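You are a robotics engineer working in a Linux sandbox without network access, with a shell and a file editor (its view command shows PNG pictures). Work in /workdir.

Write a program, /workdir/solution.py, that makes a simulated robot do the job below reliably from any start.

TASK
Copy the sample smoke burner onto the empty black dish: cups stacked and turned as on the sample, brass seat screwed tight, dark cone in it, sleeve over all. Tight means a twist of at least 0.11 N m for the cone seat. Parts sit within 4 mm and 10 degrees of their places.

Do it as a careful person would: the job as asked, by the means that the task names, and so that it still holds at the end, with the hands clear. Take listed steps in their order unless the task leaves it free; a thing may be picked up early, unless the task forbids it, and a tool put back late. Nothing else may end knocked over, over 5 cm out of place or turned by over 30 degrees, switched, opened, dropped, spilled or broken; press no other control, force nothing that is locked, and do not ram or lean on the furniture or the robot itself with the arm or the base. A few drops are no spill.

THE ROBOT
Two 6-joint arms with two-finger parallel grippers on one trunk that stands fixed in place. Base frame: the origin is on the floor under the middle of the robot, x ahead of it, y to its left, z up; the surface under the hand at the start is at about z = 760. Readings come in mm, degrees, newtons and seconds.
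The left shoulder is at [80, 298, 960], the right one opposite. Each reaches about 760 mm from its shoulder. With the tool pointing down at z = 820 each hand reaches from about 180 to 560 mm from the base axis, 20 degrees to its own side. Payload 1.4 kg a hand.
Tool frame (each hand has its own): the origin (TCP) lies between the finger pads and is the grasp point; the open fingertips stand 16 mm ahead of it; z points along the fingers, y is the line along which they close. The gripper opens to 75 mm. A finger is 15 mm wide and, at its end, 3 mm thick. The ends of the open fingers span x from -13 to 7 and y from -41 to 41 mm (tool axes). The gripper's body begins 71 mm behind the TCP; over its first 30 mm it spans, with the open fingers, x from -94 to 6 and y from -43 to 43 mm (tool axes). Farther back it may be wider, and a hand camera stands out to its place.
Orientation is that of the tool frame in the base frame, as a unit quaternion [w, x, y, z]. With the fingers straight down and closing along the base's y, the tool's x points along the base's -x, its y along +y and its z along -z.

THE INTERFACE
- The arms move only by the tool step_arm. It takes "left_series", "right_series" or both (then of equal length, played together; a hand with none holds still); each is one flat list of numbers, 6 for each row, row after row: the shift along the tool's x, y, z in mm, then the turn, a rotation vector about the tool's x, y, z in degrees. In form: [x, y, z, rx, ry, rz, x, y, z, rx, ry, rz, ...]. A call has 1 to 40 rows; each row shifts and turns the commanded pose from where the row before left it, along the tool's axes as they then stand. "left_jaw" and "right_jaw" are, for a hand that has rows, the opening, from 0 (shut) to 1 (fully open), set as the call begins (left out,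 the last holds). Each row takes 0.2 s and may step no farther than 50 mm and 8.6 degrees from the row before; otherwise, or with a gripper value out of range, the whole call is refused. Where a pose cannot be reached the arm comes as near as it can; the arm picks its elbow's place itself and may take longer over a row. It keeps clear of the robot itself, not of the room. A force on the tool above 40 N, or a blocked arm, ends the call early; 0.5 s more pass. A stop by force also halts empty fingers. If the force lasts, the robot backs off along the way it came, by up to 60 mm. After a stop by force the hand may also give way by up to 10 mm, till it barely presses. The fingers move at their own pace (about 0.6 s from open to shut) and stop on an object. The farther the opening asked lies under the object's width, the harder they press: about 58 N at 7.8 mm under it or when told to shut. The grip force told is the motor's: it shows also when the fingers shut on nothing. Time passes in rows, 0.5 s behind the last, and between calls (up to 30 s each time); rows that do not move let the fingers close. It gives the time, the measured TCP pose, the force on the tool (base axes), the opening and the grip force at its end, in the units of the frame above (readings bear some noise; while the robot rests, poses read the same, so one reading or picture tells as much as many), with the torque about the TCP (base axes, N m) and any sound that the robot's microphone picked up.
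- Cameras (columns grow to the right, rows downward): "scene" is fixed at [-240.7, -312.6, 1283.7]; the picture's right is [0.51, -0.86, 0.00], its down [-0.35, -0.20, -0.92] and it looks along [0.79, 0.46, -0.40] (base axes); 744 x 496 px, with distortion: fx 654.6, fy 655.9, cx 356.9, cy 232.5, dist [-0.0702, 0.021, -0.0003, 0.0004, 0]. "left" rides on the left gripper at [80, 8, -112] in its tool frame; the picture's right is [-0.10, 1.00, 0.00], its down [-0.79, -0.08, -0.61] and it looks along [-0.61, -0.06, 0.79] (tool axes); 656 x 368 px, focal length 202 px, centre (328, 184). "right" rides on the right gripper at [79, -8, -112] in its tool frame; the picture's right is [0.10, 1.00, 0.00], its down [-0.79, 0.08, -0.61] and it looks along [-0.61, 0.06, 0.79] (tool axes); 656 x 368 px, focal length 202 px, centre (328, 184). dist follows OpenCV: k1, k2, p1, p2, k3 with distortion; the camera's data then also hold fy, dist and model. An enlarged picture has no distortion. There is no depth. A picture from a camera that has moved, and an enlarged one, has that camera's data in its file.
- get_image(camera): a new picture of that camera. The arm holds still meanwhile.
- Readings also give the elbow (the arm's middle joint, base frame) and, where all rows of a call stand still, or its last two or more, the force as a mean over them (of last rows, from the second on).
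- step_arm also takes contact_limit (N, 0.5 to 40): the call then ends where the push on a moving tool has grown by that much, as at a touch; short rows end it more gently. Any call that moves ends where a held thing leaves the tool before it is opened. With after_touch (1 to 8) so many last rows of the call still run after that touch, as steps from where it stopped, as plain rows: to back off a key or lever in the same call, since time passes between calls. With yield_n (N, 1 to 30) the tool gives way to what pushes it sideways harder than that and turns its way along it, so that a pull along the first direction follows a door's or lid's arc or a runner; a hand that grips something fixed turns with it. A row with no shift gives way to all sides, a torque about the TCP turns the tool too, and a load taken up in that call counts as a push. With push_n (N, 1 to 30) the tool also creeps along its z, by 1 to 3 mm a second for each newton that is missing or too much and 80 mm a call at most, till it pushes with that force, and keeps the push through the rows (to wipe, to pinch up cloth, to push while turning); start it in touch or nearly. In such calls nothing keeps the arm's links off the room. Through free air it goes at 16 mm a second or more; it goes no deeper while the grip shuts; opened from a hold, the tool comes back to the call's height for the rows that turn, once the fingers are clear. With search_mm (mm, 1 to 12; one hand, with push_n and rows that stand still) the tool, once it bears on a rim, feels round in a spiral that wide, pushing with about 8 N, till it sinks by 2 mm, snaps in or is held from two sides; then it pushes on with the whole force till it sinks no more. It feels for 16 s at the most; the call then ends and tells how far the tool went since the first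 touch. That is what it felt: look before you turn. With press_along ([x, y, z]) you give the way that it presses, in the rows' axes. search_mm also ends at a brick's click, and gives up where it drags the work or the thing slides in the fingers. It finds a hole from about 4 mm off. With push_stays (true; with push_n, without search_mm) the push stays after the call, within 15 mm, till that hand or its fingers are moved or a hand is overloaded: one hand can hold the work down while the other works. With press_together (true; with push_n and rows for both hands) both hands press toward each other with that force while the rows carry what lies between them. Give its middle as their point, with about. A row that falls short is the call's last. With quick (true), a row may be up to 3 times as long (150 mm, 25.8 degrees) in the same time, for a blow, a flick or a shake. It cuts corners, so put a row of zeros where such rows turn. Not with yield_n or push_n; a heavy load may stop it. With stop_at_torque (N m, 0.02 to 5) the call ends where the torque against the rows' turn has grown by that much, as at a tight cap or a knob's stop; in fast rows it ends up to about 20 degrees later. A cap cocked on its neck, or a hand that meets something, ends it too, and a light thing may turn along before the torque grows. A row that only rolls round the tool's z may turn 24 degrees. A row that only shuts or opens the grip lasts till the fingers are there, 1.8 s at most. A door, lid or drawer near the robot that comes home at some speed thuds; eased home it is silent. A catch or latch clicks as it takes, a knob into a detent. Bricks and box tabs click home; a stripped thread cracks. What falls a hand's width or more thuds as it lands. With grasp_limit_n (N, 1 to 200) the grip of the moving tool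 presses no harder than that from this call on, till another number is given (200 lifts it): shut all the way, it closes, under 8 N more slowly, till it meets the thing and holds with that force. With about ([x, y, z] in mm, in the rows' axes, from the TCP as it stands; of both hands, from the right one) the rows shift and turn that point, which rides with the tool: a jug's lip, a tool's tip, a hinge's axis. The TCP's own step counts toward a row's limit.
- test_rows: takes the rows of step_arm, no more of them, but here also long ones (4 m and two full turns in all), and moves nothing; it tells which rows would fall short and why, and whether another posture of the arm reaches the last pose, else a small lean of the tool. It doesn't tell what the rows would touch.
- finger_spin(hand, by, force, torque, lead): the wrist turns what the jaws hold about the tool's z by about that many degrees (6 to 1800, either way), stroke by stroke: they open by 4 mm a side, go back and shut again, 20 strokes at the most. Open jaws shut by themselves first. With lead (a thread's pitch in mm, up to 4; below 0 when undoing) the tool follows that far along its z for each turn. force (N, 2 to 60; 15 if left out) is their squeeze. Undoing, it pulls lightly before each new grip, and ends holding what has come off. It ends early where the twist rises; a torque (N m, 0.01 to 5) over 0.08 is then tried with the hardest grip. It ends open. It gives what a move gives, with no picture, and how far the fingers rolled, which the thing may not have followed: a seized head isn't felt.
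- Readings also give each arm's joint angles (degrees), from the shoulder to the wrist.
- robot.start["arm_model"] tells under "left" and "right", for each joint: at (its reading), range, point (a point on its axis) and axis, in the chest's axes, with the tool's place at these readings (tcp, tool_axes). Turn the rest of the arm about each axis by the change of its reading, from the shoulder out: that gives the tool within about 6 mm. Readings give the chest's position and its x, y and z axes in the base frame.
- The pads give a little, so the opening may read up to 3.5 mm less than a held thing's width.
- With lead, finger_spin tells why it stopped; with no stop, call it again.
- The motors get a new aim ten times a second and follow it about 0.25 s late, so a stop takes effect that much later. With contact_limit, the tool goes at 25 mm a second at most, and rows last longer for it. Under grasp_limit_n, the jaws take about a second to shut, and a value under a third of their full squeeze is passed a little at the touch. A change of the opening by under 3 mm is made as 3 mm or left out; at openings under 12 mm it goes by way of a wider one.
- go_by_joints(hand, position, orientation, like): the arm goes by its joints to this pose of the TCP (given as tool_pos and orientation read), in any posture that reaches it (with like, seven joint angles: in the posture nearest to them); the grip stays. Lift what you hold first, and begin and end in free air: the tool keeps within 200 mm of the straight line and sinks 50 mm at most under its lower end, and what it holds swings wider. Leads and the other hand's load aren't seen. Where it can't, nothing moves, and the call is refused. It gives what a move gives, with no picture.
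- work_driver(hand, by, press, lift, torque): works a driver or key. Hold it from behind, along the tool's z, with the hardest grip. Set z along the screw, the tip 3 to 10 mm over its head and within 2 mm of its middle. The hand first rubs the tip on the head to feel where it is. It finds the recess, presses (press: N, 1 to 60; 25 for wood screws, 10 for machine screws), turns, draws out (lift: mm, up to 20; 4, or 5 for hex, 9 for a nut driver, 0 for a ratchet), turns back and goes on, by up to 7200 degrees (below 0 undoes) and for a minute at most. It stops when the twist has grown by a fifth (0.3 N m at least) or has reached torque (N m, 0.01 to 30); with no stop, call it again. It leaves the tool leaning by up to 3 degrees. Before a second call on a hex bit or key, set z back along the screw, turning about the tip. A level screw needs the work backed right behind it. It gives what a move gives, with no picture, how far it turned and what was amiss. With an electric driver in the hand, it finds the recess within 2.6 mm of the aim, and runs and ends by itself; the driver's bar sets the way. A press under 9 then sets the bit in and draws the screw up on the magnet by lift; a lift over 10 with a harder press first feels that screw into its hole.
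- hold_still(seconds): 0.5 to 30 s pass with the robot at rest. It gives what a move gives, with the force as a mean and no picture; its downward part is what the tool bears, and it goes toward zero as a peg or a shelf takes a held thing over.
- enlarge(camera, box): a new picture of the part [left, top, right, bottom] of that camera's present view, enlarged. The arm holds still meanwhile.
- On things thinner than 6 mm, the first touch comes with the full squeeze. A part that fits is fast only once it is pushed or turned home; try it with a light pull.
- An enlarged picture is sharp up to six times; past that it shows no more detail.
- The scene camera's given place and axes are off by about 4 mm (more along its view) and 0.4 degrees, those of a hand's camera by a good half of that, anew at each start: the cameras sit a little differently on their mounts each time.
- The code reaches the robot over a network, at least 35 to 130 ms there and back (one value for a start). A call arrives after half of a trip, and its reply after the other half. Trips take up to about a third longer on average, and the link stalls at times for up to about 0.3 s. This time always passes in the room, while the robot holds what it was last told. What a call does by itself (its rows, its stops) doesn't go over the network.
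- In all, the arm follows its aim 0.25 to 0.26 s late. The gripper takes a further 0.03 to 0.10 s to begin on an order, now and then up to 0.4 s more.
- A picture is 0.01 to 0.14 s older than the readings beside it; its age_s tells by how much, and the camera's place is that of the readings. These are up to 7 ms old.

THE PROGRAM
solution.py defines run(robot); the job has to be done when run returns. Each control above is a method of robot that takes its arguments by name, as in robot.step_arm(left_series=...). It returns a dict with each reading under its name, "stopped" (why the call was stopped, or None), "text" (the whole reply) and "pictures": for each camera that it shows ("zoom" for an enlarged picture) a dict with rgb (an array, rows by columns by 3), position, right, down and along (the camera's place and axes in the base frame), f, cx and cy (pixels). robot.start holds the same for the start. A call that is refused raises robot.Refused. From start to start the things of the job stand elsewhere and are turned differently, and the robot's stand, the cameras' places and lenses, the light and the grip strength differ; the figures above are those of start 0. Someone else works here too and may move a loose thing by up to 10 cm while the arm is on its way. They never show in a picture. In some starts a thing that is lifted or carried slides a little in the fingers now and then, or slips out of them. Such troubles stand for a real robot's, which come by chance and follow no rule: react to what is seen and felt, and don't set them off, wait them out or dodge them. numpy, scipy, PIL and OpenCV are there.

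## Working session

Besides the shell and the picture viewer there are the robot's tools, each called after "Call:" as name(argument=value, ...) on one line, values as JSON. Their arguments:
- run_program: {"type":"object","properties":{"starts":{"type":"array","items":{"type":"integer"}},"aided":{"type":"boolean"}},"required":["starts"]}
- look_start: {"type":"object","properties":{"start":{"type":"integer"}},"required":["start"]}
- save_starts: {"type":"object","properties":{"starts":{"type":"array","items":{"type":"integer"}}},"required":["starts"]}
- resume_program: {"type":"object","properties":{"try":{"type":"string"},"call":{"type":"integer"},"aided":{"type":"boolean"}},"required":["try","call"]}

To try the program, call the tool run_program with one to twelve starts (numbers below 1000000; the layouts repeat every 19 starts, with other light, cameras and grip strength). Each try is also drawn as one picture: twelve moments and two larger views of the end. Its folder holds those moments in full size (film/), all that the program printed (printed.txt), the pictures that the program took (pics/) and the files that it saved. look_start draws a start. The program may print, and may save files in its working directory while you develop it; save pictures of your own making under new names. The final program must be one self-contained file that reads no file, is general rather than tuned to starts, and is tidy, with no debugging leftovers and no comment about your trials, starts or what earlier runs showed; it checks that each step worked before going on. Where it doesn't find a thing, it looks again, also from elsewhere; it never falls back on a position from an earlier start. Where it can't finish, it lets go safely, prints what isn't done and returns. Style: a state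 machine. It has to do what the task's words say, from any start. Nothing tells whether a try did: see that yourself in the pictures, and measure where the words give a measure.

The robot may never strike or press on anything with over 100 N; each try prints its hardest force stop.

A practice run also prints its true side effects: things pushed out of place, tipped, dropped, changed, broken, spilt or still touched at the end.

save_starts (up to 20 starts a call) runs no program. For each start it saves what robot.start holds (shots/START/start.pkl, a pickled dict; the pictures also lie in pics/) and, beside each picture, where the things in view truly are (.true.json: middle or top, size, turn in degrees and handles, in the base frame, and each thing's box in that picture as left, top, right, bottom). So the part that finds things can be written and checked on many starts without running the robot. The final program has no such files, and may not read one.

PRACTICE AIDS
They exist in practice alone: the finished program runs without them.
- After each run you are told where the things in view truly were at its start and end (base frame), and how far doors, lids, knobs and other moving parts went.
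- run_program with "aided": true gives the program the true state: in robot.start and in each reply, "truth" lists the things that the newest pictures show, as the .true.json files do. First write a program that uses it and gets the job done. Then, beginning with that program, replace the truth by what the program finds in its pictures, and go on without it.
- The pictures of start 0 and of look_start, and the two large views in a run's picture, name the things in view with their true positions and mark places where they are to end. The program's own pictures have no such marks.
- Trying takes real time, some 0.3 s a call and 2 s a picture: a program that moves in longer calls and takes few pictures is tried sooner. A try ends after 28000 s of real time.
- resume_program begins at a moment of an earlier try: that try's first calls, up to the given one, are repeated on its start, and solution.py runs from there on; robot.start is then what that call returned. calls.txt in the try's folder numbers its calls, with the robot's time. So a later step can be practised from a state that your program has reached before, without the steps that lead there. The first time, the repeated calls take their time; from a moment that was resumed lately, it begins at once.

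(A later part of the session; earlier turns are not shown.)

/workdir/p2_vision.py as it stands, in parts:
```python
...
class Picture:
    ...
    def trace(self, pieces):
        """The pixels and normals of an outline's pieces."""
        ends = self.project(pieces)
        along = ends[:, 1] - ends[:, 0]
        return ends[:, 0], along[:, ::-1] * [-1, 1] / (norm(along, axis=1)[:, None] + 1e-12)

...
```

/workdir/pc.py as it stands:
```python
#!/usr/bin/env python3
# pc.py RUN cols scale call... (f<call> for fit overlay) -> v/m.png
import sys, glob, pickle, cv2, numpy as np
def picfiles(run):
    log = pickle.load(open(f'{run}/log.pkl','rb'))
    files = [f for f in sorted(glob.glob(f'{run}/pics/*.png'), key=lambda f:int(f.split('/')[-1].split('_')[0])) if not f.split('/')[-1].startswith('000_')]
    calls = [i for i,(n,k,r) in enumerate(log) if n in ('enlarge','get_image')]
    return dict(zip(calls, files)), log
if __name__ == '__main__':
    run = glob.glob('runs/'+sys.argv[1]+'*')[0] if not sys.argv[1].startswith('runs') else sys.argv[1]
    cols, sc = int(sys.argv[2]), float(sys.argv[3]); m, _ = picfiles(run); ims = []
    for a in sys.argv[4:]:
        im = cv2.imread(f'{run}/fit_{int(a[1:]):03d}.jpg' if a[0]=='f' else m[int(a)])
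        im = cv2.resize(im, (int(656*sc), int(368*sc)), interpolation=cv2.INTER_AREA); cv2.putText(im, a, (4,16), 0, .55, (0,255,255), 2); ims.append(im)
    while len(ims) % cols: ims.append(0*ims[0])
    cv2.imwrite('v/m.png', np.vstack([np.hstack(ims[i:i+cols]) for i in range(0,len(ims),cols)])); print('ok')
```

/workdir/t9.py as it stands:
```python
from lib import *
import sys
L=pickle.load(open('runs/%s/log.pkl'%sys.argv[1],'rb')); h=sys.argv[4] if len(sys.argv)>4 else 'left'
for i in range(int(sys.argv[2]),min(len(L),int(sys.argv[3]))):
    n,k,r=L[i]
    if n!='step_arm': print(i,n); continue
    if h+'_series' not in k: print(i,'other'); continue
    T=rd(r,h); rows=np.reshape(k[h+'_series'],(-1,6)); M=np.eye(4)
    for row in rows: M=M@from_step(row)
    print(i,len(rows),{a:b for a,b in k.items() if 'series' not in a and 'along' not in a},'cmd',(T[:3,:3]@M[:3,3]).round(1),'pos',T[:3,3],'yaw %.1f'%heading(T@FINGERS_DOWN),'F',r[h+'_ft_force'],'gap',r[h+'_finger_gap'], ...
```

```bash
cd /workdir && tr(){ awk -v a=$2 -v b=$3 '{n=substr($1,2)+0; if(n>=a&&n<=b)print}' runs/$1/trace.txt | grep -v -e '   leaf' -e settled -e ' shut'| cut -c1-${4:-125}; }; tr 014_start0 176 192; echo ...; tr 014_start0 474 580
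```

```text
#178 l pink cup OK sup 0.96 n53 col 1.00 d [-0.2 -0.1  0.1  1.8] at [365.7 122.2 780.6] h -172 lean 1.0 held
#178 == stack_cup t 177
#179 !! [] stopped in row 6 (left hand): the held thing left the tool; the commanded pose is now the measured one
#179 >> stack_cup: the left arm stopped early (stopped in row 6 (left hand): the held thing left the tool; the commanded pose
#179 == recover t 180
#181 == search t 182
#183 cand pink cup [(388, 130), (360, 126), (438, -270), (628, 242)]
#184 l pink cup OK sup 0.95 n82 col 1.00 d [ 0.3 -0.6 -0.5 20.1] at [387.8 130.6 759.5] h -166 lean 0.2 
#184 == fetch t 185
#184 grip pink cup left tilt 12
#186 l pink cup OK sup 0.98 n82 col 1.00 d [-0.3  0.0 -0.6  0.2] at [388.1 130.6 759.4] h -166 lean 0.1 
#188 l pink cup OK sup 1.00 n82 col 1.00 d [-0.0  0.3 -0.3 -0.2] at [388.2 130.4 759.7] h -166 lean 0.4 
...
#474 >> twist on the seat (N m): 0.07 0.10 0.13 0.18 0.15
#475 == check_stack t 669
#476 l dish OK sup 0.97 n105 col 0.24 d [ 0.5 -1.8 -0.4 -0.0] at [482.1  98.9 759.6] h -3 lean 0.1 
#477 l seat OK sup 0.85 n112 col 0.53 d [-0.3  0.6 -2.0 -0.0] at [481.8  99.6 847.7] h -3 lean 0.0 
#477 == fetch t 669
#477 grip cone left tilt 28
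#479 l cone OK sup 0.85 n39 col 1.00 d [-1.2  1.9  0.7  0.0] at [349.3 301.0 760.7] h 2 lean 0.2 
#481 l cone OK sup 0.67 n39 col 1.00 d [0.8 0.9 0.5 0.0] at [350.1 301.9 760.5] h 2 lean 0.4 
#489 l cone NO sup 0.45 n17 col 0.65 d [ 1.4 -1.1  0.2 -0.0] at [349.4 301.5 782.7] h 2 lean 1.3 held
#490 l cone OK sup 0.60 n17 col 0.57 d [-0.6 -0.1  1.9  0.0] at [347.5 302.4 784.5] h 2 lean 3.2 held
#490 == set_cone t 686
#492 l cone NO sup 0.50 n20 col 0.75 d [-1.0  0.1 -0.0  0.0] at [478.6 100.5 887.7] h -4 lean 0.5 held
#493 l cone NO sup 0.54 n18 col 0.74 d [-1.5  0.8  0.8  0.0] at [478.1 101.0 888.7] h -3 lean 5.5 held
#494 l seat OK sup 0.87 n108 col 0.66 d [-1.3 -0.5 -1.2 -0.0] at [480.5  99.1 848.4] h -3 lean 0.2 
#501 l cone OK sup 0.60 n18 col 0.72 d [-0.2  0.2  0.4  0.0] at [480.9  99.1 872.5] h -3 lean 0.2 held
#502 l seat OK sup 0.89 n74 col 0.65 d [0.2 0.2 0.2 0.0] at [480.7  99.3 848.6] h -3 lean 0.2 
#505 lower 0.3 [ -1.2   1.0 103.3   0.2  -0.3   0.3] down 3.1
#508 l seat OK sup 0.92 n76 col 0.57 d [ 0.8  1.3 -0.2 -0.0] at [481.6 100.5 848.4] h -3 lean 0.2 
#509 l cone OK sup 0.86 n29 col 1.00 d [-0.1 -1.4  0.1 -0.0] at [481.4  99.2 862.8] h -3 lean 1.2 
#509 == fetch t 707
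#509 grip sleeve right tilt 52
#511 l dish OK sup 0.92 n107 col 0.17 d [ 5.4 -0.4  3.1  0.0] at [486.9  99.8 763.1] h -3 lean 0.3 
#513 r sleeve NO sup 0.35 n126 col 0.18 d [ 0.7  4.3 -1.5 -0.0] at [506.8 -57.9 758.5] h -0 lean 0.8 
#514 r sleeve NO sup 0.55 n126 col 0.36 d [-0.6  3.0  2.3 -0.0] at [505.4 -59.1 762.3] h -0 lean 0.9 
#514 >> fetch: the sleeve is not where it was
#514 == recover t 720
#516 == search t 723
#519 cand sleeve []
#521 cand sleeve []
#523 cand sleeve []
#526 cand sleeve []
#527 cand sleeve []
#528 cand sleeve []
#529 cand sleeve []
#530 cand sleeve []
#531 cand sleeve []
#533 cand sleeve []
#534 cand sleeve [(504, -54)]
#535 l sleeve OK sup 0.83 n204 col 0.81 d [ 3.9 -1.6 -3.0 -0.0] at [507.9 -55.6 757.0] h -0 lean 0.2 
#535 == fetch t 751
#535 grip sleeve right tilt 52
#537 l dish OK sup 0.93 n107 col 0.19 d [-0.1  0.1  2.6  0.0] at [486.5 100.0 762.6] h -3 lean 0.1 
#539 r sleeve OK sup 0.73 n126 col 0.47 d [ 1.5  2.6 -0.8  0.0] at [509.5 -53.1 759.2] h -0 lean 0.3 
#545 r sleeve OK sup 0.65 n142 col 0.49 d [ 0.2 -0.4  0.2  0.1] at [509.6 -54.8 760.2] h -0 lean 0.2 
#552 r sleeve NO sup 0.56 n129 col 0.50 d [-0.9 -2.5  1.5 -0.1] at [492.2 -67.4 765.7] h -0 lean 3.0 held
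#553 r sleeve OK sup 0.59 n127 col 0.50 d [-2.0 -2.0  1.7 -0.2] at [491.5 -67.4 765.9] h -0 lean 2.8 held
#553 == lower_sleeve t 776
#555 l dish OK sup 0.94 n106 col 0.20 d [ 0.0 -0.2  2.1  0.0] at [486.3 100.4 762.1] h -3 lean 0.2 
#557 l sleeve OK sup 0.82 n164 col 0.87 d [ 4.6 -4.0 -4.3  0.0] at [490.6  99.2 912.5] h 27 lean 1.0 
#559 l sleeve OK sup 0.82 n163 col 0.84 d [ 0.1 -0.6 -0.6  0.0] at [486.2  99.5 915.2] h 27 lean 0.2 
#561 l sleeve OK sup 0.68 n160 col 0.80 d [0.1 1.1 0.8 0.0] at [485.9 100.3 855.4] h 27 lean 0.4 
#565 l sleeve OK sup 0.78 n157 col 0.83 d [ 0.6  0.9 -0.2  0.0] at [486.7 100.7 818.7] h 27 lean 0.1 
#568 l sleeve OK sup 0.84 n155 col 0.79 d [-0.8  0.7  0.2 -0.0] at [485.2 101.9 798.2] h 27 lean 0.2 
#572 >> lower_sleeve: something is in the right hand's way
#572 == recover t 795
#575 r sleeve NO sup 0.45 n129 col 0.46 d [-0.1 -1.2  3.8 -0.0] at [487.6  98.6 800.1] h 27 lean 0.6 held
#576 r sleeve NO sup 0.45 n126 col 0.49 d [ 3.1  0.1  4.0 -0.0] at [489.8 101.0 800.1] h 27 lean 0.5 held
#576 == search t 797
#577 !! ['heard: thud, thud, thud, thud'] None
#579 cand sleeve []
```

```bash
cd /workdir && python3 t9.py 014_start0 545 578 right | grep -v enlarge | cut -c1-130; rm -f v/m.png; python3 pc.py 014_start0 2 1 f513 f553 f568 f575
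```

```text
546 8 {} cmd [  1.3  -0.  -35.9] pos [481.1 -18.  888.5] yaw 34.7 F [0.5, 1.4, 1.6] gap 26.4 770.9 []
547 2 {} cmd [-2.9 -0.4 -6.3] pos [477.8 -18.  881.6] yaw 35.1 F [-0.1, -1.5, 0.8] gap 26.4 771.9 []
548 1 {} cmd [-0.2 -0.3 -0.8] pos [477.9 -18.2 881.2] yaw 35.1 F [-0.5, 0.4, 0.4] gap 26.4 772.7 []
549 1 {'grasp_limit_n': 58, 'right_jaw': 0.0} cmd [0. 0. 0.] pos [477.4 -17.5 881.1] yaw 34.9 F [-0.9, -0.7, 1.5] gap 5.5 773.7 ['
550 2 {} cmd [0. 0. 0.] pos [477.4 -17.5 881.1] yaw 34.8 F [-0.4, 0.0, 1.4] gap 5.5 774.7 ['left_mean force', 'right_mean force']
551 5 {} cmd [ 1.3  0.6 25.1] pos [467.4 -23.7 885.7] yaw 34.2 F [-0.9, -0.5, -3.7] gap 5.5 776.3 []
554 19 {} cmd [-77.8 111.8 141.6] pos [ 441.   115.1 1018.3] yaw 57.3 F [2.9, 2.1, -1.1] gap 5.5 781.0 []
556 3 {} cmd [ 1.9  2.7 18.8] pos [ 441.9  118.4 1038.9] yaw 60.2 F [-1.4, -0.8, -3.7] gap 5.5 782.5 []
558 1 {} cmd [-4.  -0.5  2.5] pos [ 436.8  117.2 1042.4] yaw 59.5 F [8.0, 5.5, 1.5] gap 5.5 783.4 []
560 8 {} cmd [ -0.8   0.3 -63.1] pos [437.2 117.4 981.8] yaw 59.4 F [2.7, 0.8, -1.2] gap 5.5 785.8 []
562 5 {} cmd [  0.1   0.1 -35.6] pos [438.8 119.7 950.9] yaw 59.4 F [1.2, 1.6, -1.1] gap 5.5 787.5 []
563 1 {} cmd [-0.6 -1.4 -3.6] pos [436.6 119.1 944.8] yaw 59.3 F [-7.2, -7.4, -3.0] gap 5.5 788.5 []
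564 1 {} cmd [ 1.3 -0.8  1.3] pos [438.7 117.3 945.5] yaw 59.2 F [-7.5, -6.6, -3.1] gap 5.5 789.4 []
566 3 {} cmd [ -1.3  -0.5 -21.2] pos [437.  116.7 927.9] yaw 59.2 F [0.1, -0.2, -1.5] gap 5.5 790.8 []
567 1 {} cmd [ 0.6  0.2 -2.9] pos [438.4 117.7 924.9] yaw 59.1 F [0.6, 0.7, -1.0] gap 5.5 791.6 []
569 1 {} cmd [ 0.7 -1.  -0.6] pos [438.4 116.9 922.1] yaw 59.7 F [-3.4, -2.9, -1.6] gap 5.5 792.5 []
570 1 {} cmd [ 0.6 -0.1  1.8] pos [438.8 117.2 922.5] yaw 59.6 F [-5.1, -4.1, -2.5] gap 5.5 793.3 []
571 1 {} cmd [ 0.3 -0.4  1.5] pos [438.9 117.2 922.7] yaw 59.6 F [-0.1, -0.1, -2.2] gap 5.5 794.1 []
572 1 {} cmd [ 0.2 -0.4  1.3] pos [440.1 116.1 923.3] yaw 59.4 F [6.7, 6.2, -0.6] gap 5.5 795.0 []
573 other
574 2 {} cmd [0. 0. 0.] pos [440.1 116.2 922.8] yaw 59.4 F [0.9, 1.8, -2.2] gap 5.5 797.0 ['left_mean force', 'right_mean force']
577 40 {} cmd [-329.1   19.2  422. ] pos [ 267.3 -376.6  998.5] yaw -13.4 F [1.5, -0.1, -1.8] gap 5.4 805.9 ['left_mean force', 'r
ok
```

View /workdir/v/m.png

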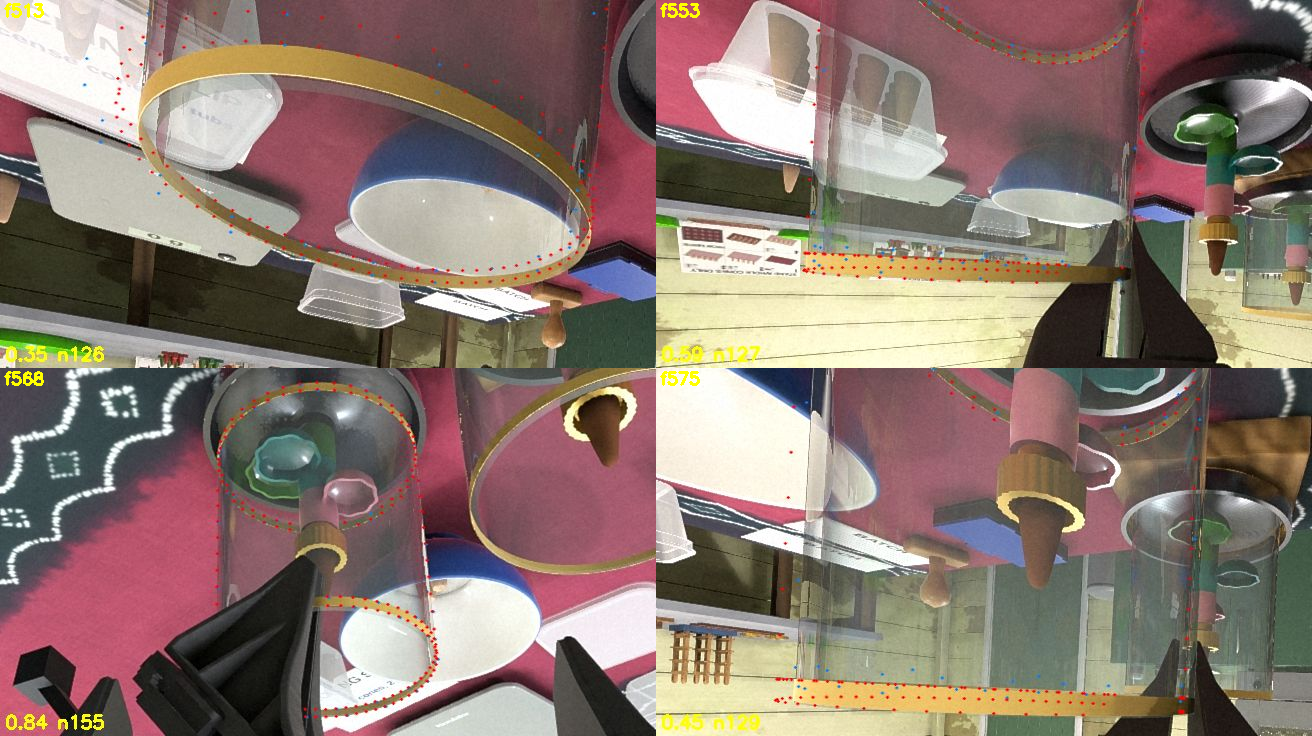

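```bash
cd /workdir && cat > tr.sh <<'E'
#!/bin/bash
# tr.sh RUN a b [cols] [grep -v pattern]
awk -v a=$2 -v b=$3 '{n=substr($1,2)+0; if(n>=a&&n<=b)print}' /workdir/runs/$1/trace.txt | grep -v -E "${5:-   leaf|settled| shut}" | sed -e 's/  */ /g' -e 's/\[ /[/g' | cut -c1-${4:-125}
E
chmod +x tr.sh; ./tr.sh 014_start1 509 590 125 '   leaf|settled'; python3 t9.py 014_start1 528 548 left | grep -v enlarge | cut -c1-130
```

```text
#509 >> twist on the seat (N m): 0.03 0.08 0.06 0.09 0.12 0.08 0.14 0.12 0.12 0.18 0.22
#510 == check_stack t 723
#511 l dish OK sup 0.99 n69 col 0.17 d [2.0 1.4 0.9 -0.0] at [531.7 46.0 760.9] h -4 lean 0.3 
#512 l seat OK sup 0.92 n111 col 0.81 d [-0.6 -0.0 -2.7 -0.0] at [531.1 46.0 848.2] h -4 lean 0.1 
#512 == fetch t 723
#512 grip cone left tilt 28
#514 l cone OK sup 0.92 n39 col 1.00 d [-0.2 0.9 1.5 0.0] at [415.2 98.3 761.5] h 1 lean 0.1 
#518 l cone OK sup 0.77 n39 col 1.00 d [0.6 -0.1 1.2 -0.0] at [415.8 98.2 761.2] h 1 lean 0.2 
#526 l shut 11.9
#528 l cone OK sup 0.75 n17 col 0.52 d [-0.2 0.4 1.1 -0.0] at [414.2 100.4 782.9] h 1 lean 0.6 held
#528 == set_cone t 741
#530 l cone OK sup 0.75 n17 col 0.57 d [-0.5 0.4 0.6 -0.0] at [529.6 45.6 881.5] h 6 lean 0.8 held
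#531 l seat OK sup 0.90 n93 col 0.71 d [1.1 1.6 -3.0 -0.0] at [532.3 47.5 847.9] h -4 lean 0.2 
#538 l cone OK sup 0.65 n17 col 0.56 d [0.3 0.4 0.6 -0.0] at [531.7 46.9 876.0] h 6 lean 0.8 held
#539 l seat OK sup 0.94 n84 col 0.70 d [-0.3 -1.4 -0.6 0.0] at [531.9 46.1 847.3] h -4 lean 0.2 
#542 lower 2.7 [2.1 -0.8 105.7 -1.2 -1.3 10.2] down 5.0
#545 l seat OK sup 0.96 n74 col 0.74 d [0.1 0.2 0.2 0.0] at [532.0 46.3 847.5] h -4 lean 0.0 
#546 l cone NO sup 0.37 n25 col 0.02 d [-0.8 4.8 -4.6 -0.0] at [530.7 51.0 859.2] h 6 lean 2.0 
#546 >> the cone is not seen in its place
#546 == fetch t 760
#546 grip sleeve right tilt 52
#548 l dish OK sup 0.98 n104 col 0.19 d [3.8 1.0 3.3 0.0] at [535.9 47.1 763.3] h -4 lean 0.3 
#550 r sleeve OK sup 0.82 n127 col 0.45 d [-2.8 0.3 -3.5 0.0] at [540.8 -126.6 756.5] h -0 lean 0.4 
#553 r sleeve OK sup 0.80 n153 col 0.49 d [0.5 0.3 -1.4 0.1] at [543.7 -125.3 758.6] h 0 lean 0.1 
#561 r shut 6.1
#563 >> fetch: the fingers missed the sleeve
#563 == recover t 784
#565 == fetch t 786
#565 grip sleeve right tilt 52
#568 l dish OK sup 0.98 n102 col 0.17 d [-0.0 -0.2 2.5 0.0] at [535.8 48.0 762.5] h -4 lean 0.3 
#570 r sleeve OK sup 0.80 n127 col 0.45 d [-4.1 3.2 -1.5 0.0] at [540.1 -121.9 758.5] h 0 lean 0.1 
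#577 r sleeve OK sup 0.80 n155 col 0.49 d [0.9 -0.9 -0.5 0.1] at [541.8 -122.5 759.5] h 0 lean 0.2 
#585 r shut 6.1
#587 >> fetch: the fingers missed the sleeve
#587 == recover t 816
#589 == fetch t 818
#589 grip sleeve right tilt 52
529 19 {} cmd [119.7 -42.   98.1] pos [527.4  46.5 911.4] yaw -24.7 F [3.5, -1.6, 0.3] gap 11.9 745.5 []
532 2 {} cmd [ 2.3  2.  -6.7] pos [529.1  49.5 905.5] yaw -24.6 F [9.4, -5.7, 1.4] gap 11.9 747.0 []
533 1 {} cmd [ 0.8 -0.9 -0.7] pos [528.7  48.9 903.8] yaw -24.6 F [1.5, -1.1, -0.5] gap 11.9 747.8 []
534 1 {} cmd [ 1.1 -0.5  0.7] pos [530.5  47.9 907.2] yaw -24.6 F [-3.9, 1.9, -1.4] gap 11.9 748.6 []
535 1 {} cmd [-0.3  0.4 -2. ] pos [529.5  48.3 907.4] yaw -24.7 F [-3.1, 0.6, -1.0] gap 11.9 749.4 []
536 1 {} cmd [ 0.4  0.  -2.2] pos [530.1  48.5 906. ] yaw -24.3 F [-2.4, 0.9, 1.3] gap 11.9 750.2 []
537 1 {} cmd [-0.  -0.1 -1.1] pos [529.2  47.2 905.2] yaw -24.5 F [-2.1, 1.7, 0.6] gap 11.9 751.0 []
540 7 {} cmd [  0.1  -0.1 -12. ] pos [530.3  47.4 897.2] yaw -24.5 F [2.7, -0.9, 2.9] gap 11.9 753.3 []
541 5 {} cmd [ 0.1 -0.1 -6.9] pos [532.   46.4 896.6] yaw -24.4 F [1.6, -0.9, 3.8] gap 11.9 754.9 []
542 4 {} cmd [ 0.1 -0.1 -6.3] pos [532.1  46.  895.9] yaw -24.5 F [0.5, -0.9, 8.9] gap 11.9 756.3 []
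543 2 {'left_jaw': 0.4} cmd [0. 0. 0.] pos [531.9  46.9 897.3] yaw -24.5 F [-2.6, 1.5, -0.8] gap 29.9 758.0 ['left_mean force', 'r
544 6 {} cmd [ 0.   0.3 30.1] pos [530.   48.  904.3] yaw -24.5 F [-0.2, -0.2, -0.8] gap 29.9 759.9 []
547 16 {'left_jaw': 1.0} cmd [-170.3  113.2  144.2] pos [ 360.4  149.9 1057.4] yaw -28.7 F [-0.1, -0.5, 0.5] gap 74.9 764.9 ['left
```

```bash
cd /workdir && rm -f v/m.png; python3 pc.py 014_start1 3 0.66 f518 f528 f538 f539 f545 f546 516 511 548 2>&1 | tail -1;  python3 pc.py 014_start1 3 0.66 f518 f528 f538 f539 f545 f546
```

```text
KeyError: 516
ok
```

View /workdir/v/m.png

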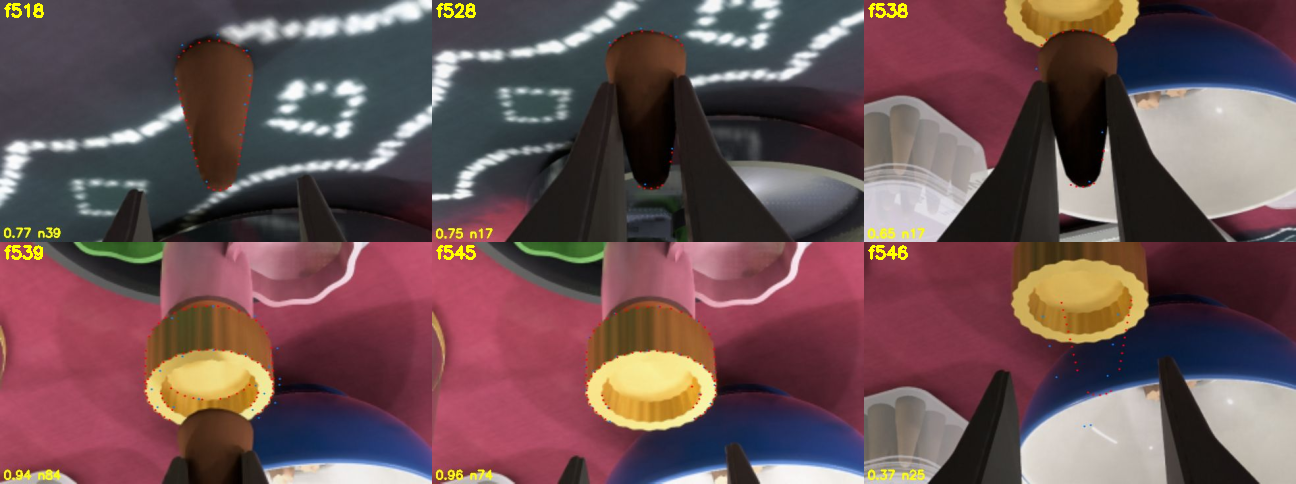

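```bash
cd /workdir && wc -l p*.py && cat p1_geom.py p2_vision.py
```

```text
  142 p1_geom.py
  293 p2_vision.py
  106 p2b_search.py
  343 p3_arm.py
  306 p4_bench.py
  146 p5_plan.py
  487 p6_job.py
   16 pc.py
 1839 total
"""Builds a copy of the sample smoke burner on the empty dish.

Lengths are in mm and angles in degrees; poses are 4 x 4 matrices. A thing's frame stands at the middle
of its foot with z up; for a cup that is the foot of its hub, and x points to its leaf.
"""
import itertools
from collections import Counter
from dataclasses import dataclass

import cv2
import numpy as np
from scipy.optimize import least_squares
from scipy.spatial.transform import Rotation

# ---------------------------------------------------------------------------------------------------
# The things
# ---------------------------------------------------------------------------------------------------

TABLE = 760.0
DISH_RADIUS, DISH_INNER, DISH_HEIGHT, DISH_FLOOR = 67.0, 63.0, 17.0, 8.0
BOSS_RADIUS, BOSS_TOP = 12.0, 18.0
POST_HALF, POST_SHOULDER, STUD_RADIUS, POST_TOP = 4.0, 83.0, 3.0, 99.0
HUB_RADIUS, HUB_HEIGHT, HOLE_HALF, LEAF_HEIGHT = 11.0, 24.0, 4.3, 11.0
LEAVES = {"green cup": (29.0, 21.0), "teal cup": (26.0, 18.0), "pink cup": (23.0, 15.5)}  # offset, radius
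SEAT_RADIUS, SEAT_INNER, SEAT_HEIGHT, SEAT_NECK, SEAT_FLOOR = 14.5, 11.1, 19.0, 7.0, 13.0
CONE_RADIUS, CONE_HEIGHT = 8.5, 31.5
SLEEVE_RADIUS, SLEEVE_WALL, SLEEVE_HEIGHT, SLEEVE_BAND = 58.2, 3.0, 140.0, 5.0
PLINTH_HEIGHT, PLINTH_HALF = 24.0, 68.0
STACK_TOP = BOSS_TOP + len(LEAVES) * HUB_HEIGHT


# ---------------------------------------------------------------------------------------------------
# Poses and kinematics (all of it works on stacks of poses, too)
# ---------------------------------------------------------------------------------------------------

X, Y, Z = range(3)
inv = np.linalg.inv
norm = np.linalg.norm


def shift(x=0.0, y=0.0, z=0.0):
    step = np.stack(np.broadcast_arrays(x, y, z), -1)
    pose = np.tile(np.eye(4), step.shape[:-1] + (1, 1))
    pose[..., :3, 3] = step
    return pose


def spin(axis, degrees):
    angle = np.radians(np.asarray(degrees, float))
    pose = np.tile(np.eye(4), angle.shape + (1, 1))
    i, j = (axis + 1) % 3, (axis + 2) % 3
    pose[..., i, i] = pose[..., j, j] = np.cos(angle)
    pose[..., j, i], pose[..., i, j] = np.sin(angle), -np.sin(angle)
    return pose


def from_step(step):
    """The pose of a step: a shift followed by a rotation vector."""
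    pose = shift(*step[:3])
    pose[:3, :3] = Rotation.from_rotvec(step[3:], degrees=True).as_matrix()
    return pose


def to_step(pose):
    return np.concatenate([pose[..., :3, 3], Rotation.from_matrix(pose[..., :3, :3]).as_rotvec(degrees=True)], -1)


def carry(pose, points):
    return np.asarray(points) @ np.swapaxes(pose[..., :3, :3], -1, -2) + pose[..., None, :3, 3]


def wrap(angle, period=360.0):
    return (angle + period / 2) % period - period / 2


def bearing(vector):
    return np.degrees(np.arctan2(vector[..., 1], vector[..., 0]))


def heading(pose):
    return bearing(pose[..., :3, 0])


def lean(pose):
    return np.degrees(np.arccos(np.clip(pose[..., 2, 2], -1, 1)))


def upright(pose):
    return shift(*pose[:3, 3]) @ spin(Z, heading(pose))


def between(a, b, shares):
    """Poses along the straight way from a to b."""
    turn = to_step(inv(a) @ b)[3:]
    return np.array([shift(*(s * (b - a)[:3, 3])) @ a @ from_step(np.r_[0, 0, 0, s * turn]) for s in shares])


FINGERS_DOWN = spin(Y, 180)
JOINT_RANGE = np.array([[-148, 148], [-88, 118], [38, 175], [-88, 88], [-88, 88], [-118, 118]])
SHOULDER_OUT, UPPER_ARM, FOREARM, WRIST_LINK, CRANK, HAND = 20.0, 264.0, (245.0, 60.0), 74.0, 44.0, 166.3


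def tool_pose(point, yaw, tilt):
    """Fingers down with the camera behind them, seen along yaw; tilt leans the fingertips forward."""
    return shift(*np.moveaxis(np.asarray(point, float), -1, 0)) @ spin(Z, yaw) @ spin(Y, -tilt) @ FINGERS_DOWN


def links(base, joints):
    """The poses of the elbow, the wrist and the tool."""
    q = np.moveaxis(np.asarray(joints, float), -1, 0)
    elbow = shift(*base) @ spin(Z, q[0]) @ shift(SHOULDER_OUT) @ spin(Y, q[1]) @ shift(z=UPPER_ARM)
    wrist = elbow @ spin(Y, q[2] - 90) @ shift(FOREARM[0], 0, FOREARM[1]) @ spin(Y, q[3] - 90)
    hand = wrist @ shift(z=-WRIST_LINK) @ spin(X, q[4]) @ spin(Z, q[5])
    return elbow, wrist, hand @ shift(-CRANK, 0, -HAND) @ FINGERS_DOWN


def forward(base, joints):
    return links(base, joints)[-1]


def inverse(base, tool):
    """The joint angles of a tool pose; out of reach, the elbow comes out straight, beyond its range."""
    hand = tool @ FINGERS_DOWN @ shift(CRANK, 0, HAND)
    arm = hand[..., :3, 3] - base
    swing = bearing(arm)
    m = spin(Z, -swing) @ hand
    pitch = np.arctan2(m[..., 0, 2], m[..., 2, 2])
    out = norm(arm[..., :2], axis=-1) - SHOULDER_OUT + WRIST_LINK * np.sin(pitch)
    up = arm[..., 2] + WRIST_LINK * np.cos(pitch)
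    fore = np.hypot(*FOREARM)
    bend = np.arccos(np.clip((out ** 2 + up ** 2 - UPPER_ARM ** 2 - fore ** 2) / (2 * UPPER_ARM * fore), -1, 1))
    shoulder = np.arctan2(out, up) - np.arctan2(fore * np.sin(bend), UPPER_ARM + fore * np.cos(bend))
    elbow = bend + np.arctan2(FOREARM[1], FOREARM[0])
    rest = [shoulder, elbow, pitch + np.pi - shoulder - elbow, -np.arcsin(np.clip(m[..., 1, 2], -1, 1)),
            np.arctan2(m[..., 1, 0], m[..., 1, 1])]
    return np.stack([swing, *np.degrees(rest)], -1)


def joint_margin(joints):
    return np.minimum(joints - JOINT_RANGE[:, 0], JOINT_RANGE[:, 1] - joints).min(-1)


# ---------------------------------------------------------------------------------------------------
# Outlines: short pieces of a thing's edges (pairs of points), as seen from an eye in the thing's frame
# ---------------------------------------------------------------------------------------------------

CORNERS = np.array([[1, 1], [-1, 1], [-1, -1], [1, -1]])


def ring(radius, z, count, x=0.0):
    angle = np.linspace(0, 2 * np.pi, count, endpoint=False)[:, None] + [0, 0.01]
    return np.stack([x + radius * np.cos(angle), radius * np.sin(angle), z + 0 * angle], -1)


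def line(a, b, count):
    share = ((np.arange(count) + 0.5) / count)[:, None] + [0, 0.01]
    return np.asarray(a, float) + share[..., None] * np.subtract(b, a)


def facing(pieces, eye, least=0.15):
    """The pieces of a ring on the side towards the eye, or with least below 0 on the other side."""
    out, view = pieces[:, 0, :2], eye[:2] - pieces[:, 0, :2]
    share = (out * view).sum(1) / (norm(out, axis=1) * norm(view, axis=1))
    return pieces[share > least] if least > 0 else pieces[share < least]


def flanks(eye, r0, z0, r1, z1, count):
    """The two sides of a round body."""
    half = np.arccos(np.clip((r0 + (r1 - r0) * (eye[2] - z0) / (z1 - z0)) / norm(eye[:2]), -1, 1))
    angles = np.arctan2(eye[1], eye[0]) + np.array([-half, half])
    return np.concatenate([line([r0 * np.cos(a), r0 * np.sin(a), z0], [r1 * np.cos(a), r1 * np.sin(a), z1], count)
                           for a in angles])


def square_sides(half, z, count):
    return [line([*half * (0.9 * a + 0.1 * b), z], [*half * (0.1 * a + 0.9 * b), z], count)
            for a, b in zip(CORNERS, np.roll(CORNERS, -1, 0))]


def hidden_by(points, eye, radius, z0, z1):
    """Which points a cylinder around the z axis hides from the eye."""
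    view = eye - points
    a, b = (view[:, :2] ** 2).sum(1) + 1e-9, (points[:, :2] * view[:, :2]).sum(1)
    root = np.sqrt(np.maximum(b * b - a * ((points[:, :2] ** 2).sum(1) - radius ** 2), 0))
    enter, leave = np.maximum((-b - root) / a, 1e-3), np.minimum((-b + root) / a, 1)
    heights = points[:, 2] + np.stack([enter, leave]) * view[:, 2]
    return (leave > enter) & (heights.max(0) > z0) & (heights.min(0) < z1)


def unless_behind(pieces, eye, radius, z0, z1):
    return pieces[~hidden_by(pieces[:, 0], eye, radius, z0, z1)]


def dish_outline(eye):
    rings = [ring(DISH_RADIUS, DISH_HEIGHT, 60), ring(DISH_INNER, DISH_HEIGHT, 60), ring(BOSS_RADIUS, BOSS_TOP, 16)]
    parts = [unless_behind(np.concatenate(rings), eye, 6.5, 0, POST_TOP)]
    parts += [line([*POST_HALF * c, BOSS_TOP + 5], [*POST_HALF * c, POST_SHOULDER - 1], 20)
              for c in CORNERS if (c * eye[:2]).max() > POST_HALF]
    for side in square_sides(POST_HALF, POST_SHOULDER, 5):
        if side[2, 0, :2] @ eye[:2] > 0.3 * POST_HALF * norm(eye[:2]):
            parts.append(side)
    parts += [flanks(eye, STUD_RADIUS, 89, STUD_RADIUS, 97, 6), facing(ring(1.9, POST_TOP, 12), eye, -0.5)]
    return np.concatenate(parts)


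def cup_outline(eye):
    return np.concatenate([ring(HUB_RADIUS, HUB_HEIGHT, 44), *square_sides(HOLE_HALF, HUB_HEIGHT, 7),
                           flanks(eye, HUB_RADIUS + 0.5, 14, HUB_RADIUS + 0.05, 23, 5)])


def seat_outline(eye):
    return np.concatenate([ring(SEAT_RADIUS, SEAT_HEIGHT, 53), facing(ring(SEAT_INNER, SEAT_HEIGHT, 41), eye, -0.01),
                           facing(ring(SEAT_INNER, SEAT_FLOOR, 31), eye, -0.5),
                           facing(ring(SEAT_RADIUS, SEAT_NECK, 37), eye),
                           flanks(eye, SEAT_RADIUS + 0.2, SEAT_NECK, SEAT_RADIUS + 0.2, SEAT_HEIGHT - 1, 5)])


def cone_outline(eye):
    return np.concatenate([flanks(eye, 8.2, 4, 4.0, 27, 12), facing(ring(8.0, 1.0, 24), eye),
                           facing(ring(2.6, 30.6, 12), eye, -0.3)])


def sleeve_rim(foot):
    return [ring(SLEEVE_RADIUS, foot + z, 60) for z in (SLEEVE_HEIGHT, SLEEVE_HEIGHT - SLEEVE_BAND)]


def sleeve_outline(eye):
    foot = [ring(SLEEVE_RADIUS, z, 40) for z in (0, SLEEVE_BAND)]
    return np.concatenate([*sleeve_rim(0), *foot, flanks(eye, SLEEVE_RADIUS, 20, SLEEVE_RADIUS, SLEEVE_HEIGHT - 10, 10)])


def sample_outline(eye):
    dish = [facing(ring(radius, DISH_HEIGHT, 60), eye) for radius in (DISH_RADIUS, DISH_INNER)]
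    return np.concatenate([*sleeve_rim(DISH_FLOOR), *dish])


def finger_outline(gap):
    one = np.concatenate([line([5.8, 2.45, 14], [5.7, 5.75, -4], 10), line([5.85, 7.55, -14], [5.75, 18.6, -40], 10),
                          line([-5.5, -0.7, 12], [-45.65, 1.9, -30], 16), line([5.4, 0.3, 14], [5.4, 2.2, 14], 3)])
    one = one + [0, gap / 2, 0]
    return np.concatenate([one, one * [1, -1, 1]])


def gripper_hulls(gap):
    """Convex bodies, in the tool's frame, that cover what the hand's own camera sees of the gripper."""
    finger = np.array([[7, -1, 15], [7, 3.5, 15], [-6, -1.5, 15], [-75, 1, -60], [7, 1, -60], [7, 28, -55]])
    finger = finger + [0, gap / 2, 0]
    wide = max(46, gap / 2 + 34)
    return [finger, finger * [1, -1, 1], np.array(list(itertools.product((-94, 7), (-wide, wide), (-140, -56))))]


def solids(name):
    """Cylinders (x, radius, bottom, top) that cover a thing."""
    if name in LEAVES:
        offset, radius = LEAVES[name]
        return [(0, HUB_RADIUS + 0.5, 0, HUB_HEIGHT), (offset, radius + 1.5, 0, LEAF_HEIGHT)]
    return {"seat": [(0, SEAT_RADIUS + 0.5, 0, SEAT_HEIGHT)],
            "cone": [(0, CONE_RADIUS, 0, 15), (0, 6.5, 15, CONE_HEIGHT)],
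            "sleeve": [(0, SLEEVE_RADIUS, 0, SLEEVE_HEIGHT)],
            "dish": [(0, DISH_RADIUS, 0, DISH_HEIGHT), (0, 6, 0, POST_TOP)],
            "sample": [(0, DISH_RADIUS + 3, -PLINTH_HEIGHT, DISH_HEIGHT),
                       (0, SLEEVE_RADIUS, 0, DISH_FLOOR + SLEEVE_HEIGHT)]}[name]


OUTLINES = {"dish": dish_outline, "seat": seat_outline, "cone": cone_outline, "sleeve": sleeve_outline,
            "sample": sample_outline,
            **{name: cup_outline for name in LEAVES}}


# ---------------------------------------------------------------------------------------------------
# Pictures, and fitting outlines to them
# ---------------------------------------------------------------------------------------------------

def camera_pose(shot):
    pose = shift(*shot["position"])
    pose[:3, :3] = Rotation.from_matrix(np.stack([shot["right"], shot["down"], shot["along"]], 1)).as_matrix()
    return pose


class Picture:
    """A picture without distortion. The points that its methods take are in the camera's frame."""

    def __init__(self, rgb, focal, centre, covered=None):
        self.rgb, self.focal, self.centre = rgb, float(focal), np.asarray(centre, float)
        self.covered = np.zeros(rgb.shape[:2], np.uint8) if covered is None else covered
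        self.tensor = None

    @classmethod
    def of(cls, shot):
        rgb, focal, centre = np.ascontiguousarray(shot["rgb"]), shot["f"], (shot["cx"] - 0.5, shot["cy"] - 0.5)
        if "dist" in shot:
            given, even = (np.array([[focal, 0, centre[0]], [0, fy, centre[1]], [0, 0, 1]])
                           for fy in (shot.get("fy", focal), focal))
            rgb = cv2.undistort(rgb, given, np.asarray(shot["dist"], float), None, even)
        return cls(rgb, focal, centre)

    def shrunk(self, factor):
        if factor > 0.8:
            return self
        rgb, covered = (cv2.resize(image, None, fx=factor, fy=factor, interpolation=cv2.INTER_AREA)
                        for image in (self.rgb, self.covered))
        return Picture(rgb, self.focal * factor, (self.centre + 0.5) * factor - 0.5, covered)

    def project(self, points):
        return self.centre + self.focal * points[..., :2] / np.maximum(points[..., 2:], 1.0)

    def ray(self, pixel):
        return np.r_[(pixel - self.centre) / self.focal, 1.0]

    def cover(self, corners):
        cv2.fillConvexPoly(self.covered, cv2.convexHull(self.project(corners).round().astype(np.int32)), 255)

    @staticmethod
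    def sample(image, pixels, outside=0):
        flat = pixels.reshape(-1, 2).astype(np.float32)
        rows = np.resize(flat, (len(flat) // 1000 + 1, 1000, 2))
        values = cv2.remap(image, rows, None, cv2.INTER_LINEAR, borderValue=outside)
        return values.reshape(-1, *image.shape[2:])[:len(flat)].reshape(pixels.shape[:-1] + image.shape[2:])

    def shows(self, pixels):
        return self.sample(self.covered, pixels, 255) < 64

    def contrast(self, pixels, normals):
        """How steeply the colour changes along the normals, and not across them."""
        if self.tensor is None:
            image = cv2.GaussianBlur(16 * np.sqrt(self.rgb.astype(np.float32) + 8), (0, 0), 0.9)
            gx, gy = (cv2.Sobel(image, cv2.CV_32F, *order, scale=1 / 8) for order in ((1, 0), (0, 1)))
            self.tensor = np.dstack([(gx * gx - gy * gy).sum(2), 2 * (gx * gy).sum(2)])
            self.tensor[self.covered > 0] = 0
        tensor = self.sample(self.tensor, pixels)
        a, b = normals[:, :1], normals[:, 1:]
        return np.sqrt(np.maximum(tensor[..., 0] * (a * a - b * b) + tensor[..., 1] * 2 * a * b, 0))

    def trace(self, pieces):
        """The pixels and normals of an outline's pieces."""
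        ends = self.project(pieces)
        along = ends[:, 1] - ends[:, 0]
        return ends[:, 0], along[:, ::-1] * [-1, 1] / (norm(along, axis=1)[:, None] + 1e-12)

    def edge_offsets(self, pixels, normals, reach):
        """How far along its normal the nearest clear edge lies from each pixel, and how clear it is."""
        steps = np.arange(-reach - 1, reach + 1.01, 0.5)
        strength = self.contrast(pixels[:, None] + steps[:, None] * normals[:, None], normals)
        inner = strength[:, 2:-2]
        peaks = (inner >= strength[:, 1:-3]) & (inner > strength[:, 3:-1]) & (inner > 1.2)
        merit = peaks * inner / (inner + 6) * np.exp(-(steps[2:-2] / reach) ** 2)
        best, rows = merit.argmax(1) + 2, np.arange(len(pixels))
        before, peak, after = (strength[rows, best + k] for k in (-2, 0, 2))
        fine = np.clip((after - before) / (2 * np.maximum(2 * peak - before - after, 1e-3)), -0.6, 0.6)
        return steps[best] + fine, peaks.any(1) * peak / (peak + 3)


@dataclass
class Fit:
    pose: np.ndarray      # of the thing, in the camera's frame
    support: float        # the share of its visible outline that lies on edges
    count: int            # how many pieces of the outline were visible
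    covariance: np.ndarray


def concealed(points, blockers):
    """Which points, in the camera's frame, lie behind one of the cylinders (pose, radius, bottom, top)."""
    hidden = np.zeros(len(points), bool)
    for place, radius, z0, z1 in blockers:
        back = inv(place)
        hidden |= hidden_by(carry(back, points), back[:3, 3], radius, z0, z1)
    return hidden


def visible_pieces(outline, pose, blockers):
    pieces = carry(pose, outline(inv(pose)[:3, 3]))
    return pieces[~concealed(pieces[:, 0], blockers)]


def refine(pictures, outline, pose, prior, spread, blockers, reaches):
    """Pulls the outline onto the edges of pictures from one place; spread is the prior's, per step axis."""
    stiffness = np.diag(1 / np.square(np.asarray(spread, float)))
    for reach in reaches:
        pieces = visible_pieces(outline, pose, blockers)
        slopes, misses, weights = [], [], []
        for picture in pictures:
            shown = pieces[picture.shows(picture.project(pieces[:, 0]))]
            pixels, normals = picture.trace(shown)
            miss, weight = picture.edge_offsets(pixels, normals, reach)
            points = shown[:, 0]
            pull = np.c_[normals, -(normals * points[:, :2]).sum(1) / points[:, 2]] * picture.focal / points[:, 2:]
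            pull, local = pull @ pose[:3, :3], carry(inv(pose), points)
            slopes.append(np.c_[pull, np.radians(np.cross(local, pull))])
            misses.append(miss)
            weights.append(weight)
        slope, miss, weight = (np.concatenate(part) for part in (slopes, misses, weights))
        step = np.zeros(6)
        for _ in range(4):
            trust = weight / (1 + ((miss - slope @ step) / (0.3 * reach)) ** 2) ** 2 / 0.8 ** 2
            normal = slope.T @ (trust[:, None] * slope) + stiffness
            step = np.linalg.solve(normal, slope.T @ (trust * miss) - stiffness @ to_step(inv(prior) @ pose))
        pose = pose @ from_step(step)
    agrees = (np.abs(miss - slope @ step) < 1.0) * np.minimum(weight / 0.5, 1)
    return Fit(pose, agrees.sum() / max(len(agrees), 20), len(agrees), inv(normal))


def best_shifts(picture, pieces, reach, count):
    """The shifts (pixels) under which the outline best matches the edges, each with its score."""
    pixels, normals = picture.trace(pieces[::max(1, len(pieces) // 90)])
    steps = np.arange(-np.ceil(reach), np.ceil(reach) + 0.5)
    grid = np.stack(np.meshgrid(steps, steps), -1)
    strength = picture.contrast(pixels[:, None] + grid.reshape(-1, 2), normals)
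    score = (strength / (strength + 6)).mean(0).reshape(grid.shape[:2]).astype(np.float32)
    peaks = np.argwhere(score >= cv2.dilate(score, np.ones((5, 5))))
    return sorted(((score[i, j], grid[i, j]) for i, j in peaks), key=lambda peak: -peak[0])[:count]


def fit_outline(pictures, outline, guesses, spread, blockers=(), tries=3):
    """Finds the thing near one of the guessed poses. The first picture shows the most of it."""
    first = pictures[0]
    extent = np.ptp(first.project(carry(guesses[0], outline(inv(guesses[0])[:3, 3])[:, 0])), axis=0).max()
    small = first.shrunk((150 if extent * guesses[0][2, 3] / first.focal > 80 else 60) / extent)
    starts = []
    for guess in guesses:
        pieces = visible_pieces(outline, guess, blockers)
        if len(pieces) < 10:
            continue
        reach = np.clip(2.5 * spread[0] * small.focal / guess[2, 3], 3, 60)
        middle = pieces[:, 0].mean(0)
        for score, moved in best_shifts(small, pieces, reach, tries):
            ray = small.ray(small.project(middle) + moved)
            swing = np.degrees(np.cross(middle / norm(middle), ray / norm(ray)))
            starts.append((score, from_step(np.r_[0, 0, 0, swing]) @ guess, guess))
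    fits = [Fit(guesses[0], 0.0, 0, np.eye(6) * 1e4)]
    for _, pose, guess in sorted(starts, key=lambda start: -start[0])[:tries + len(guesses) // 2]:
        pose = refine([small], outline, pose, guess, spread, blockers, (4, 3, 2, 2)).pose
        fits.append(refine(pictures, outline, pose, guess, spread, blockers, (4, 3, 2, 2, 2)))
    return max(fits, key=lambda fit: fit.support)
```

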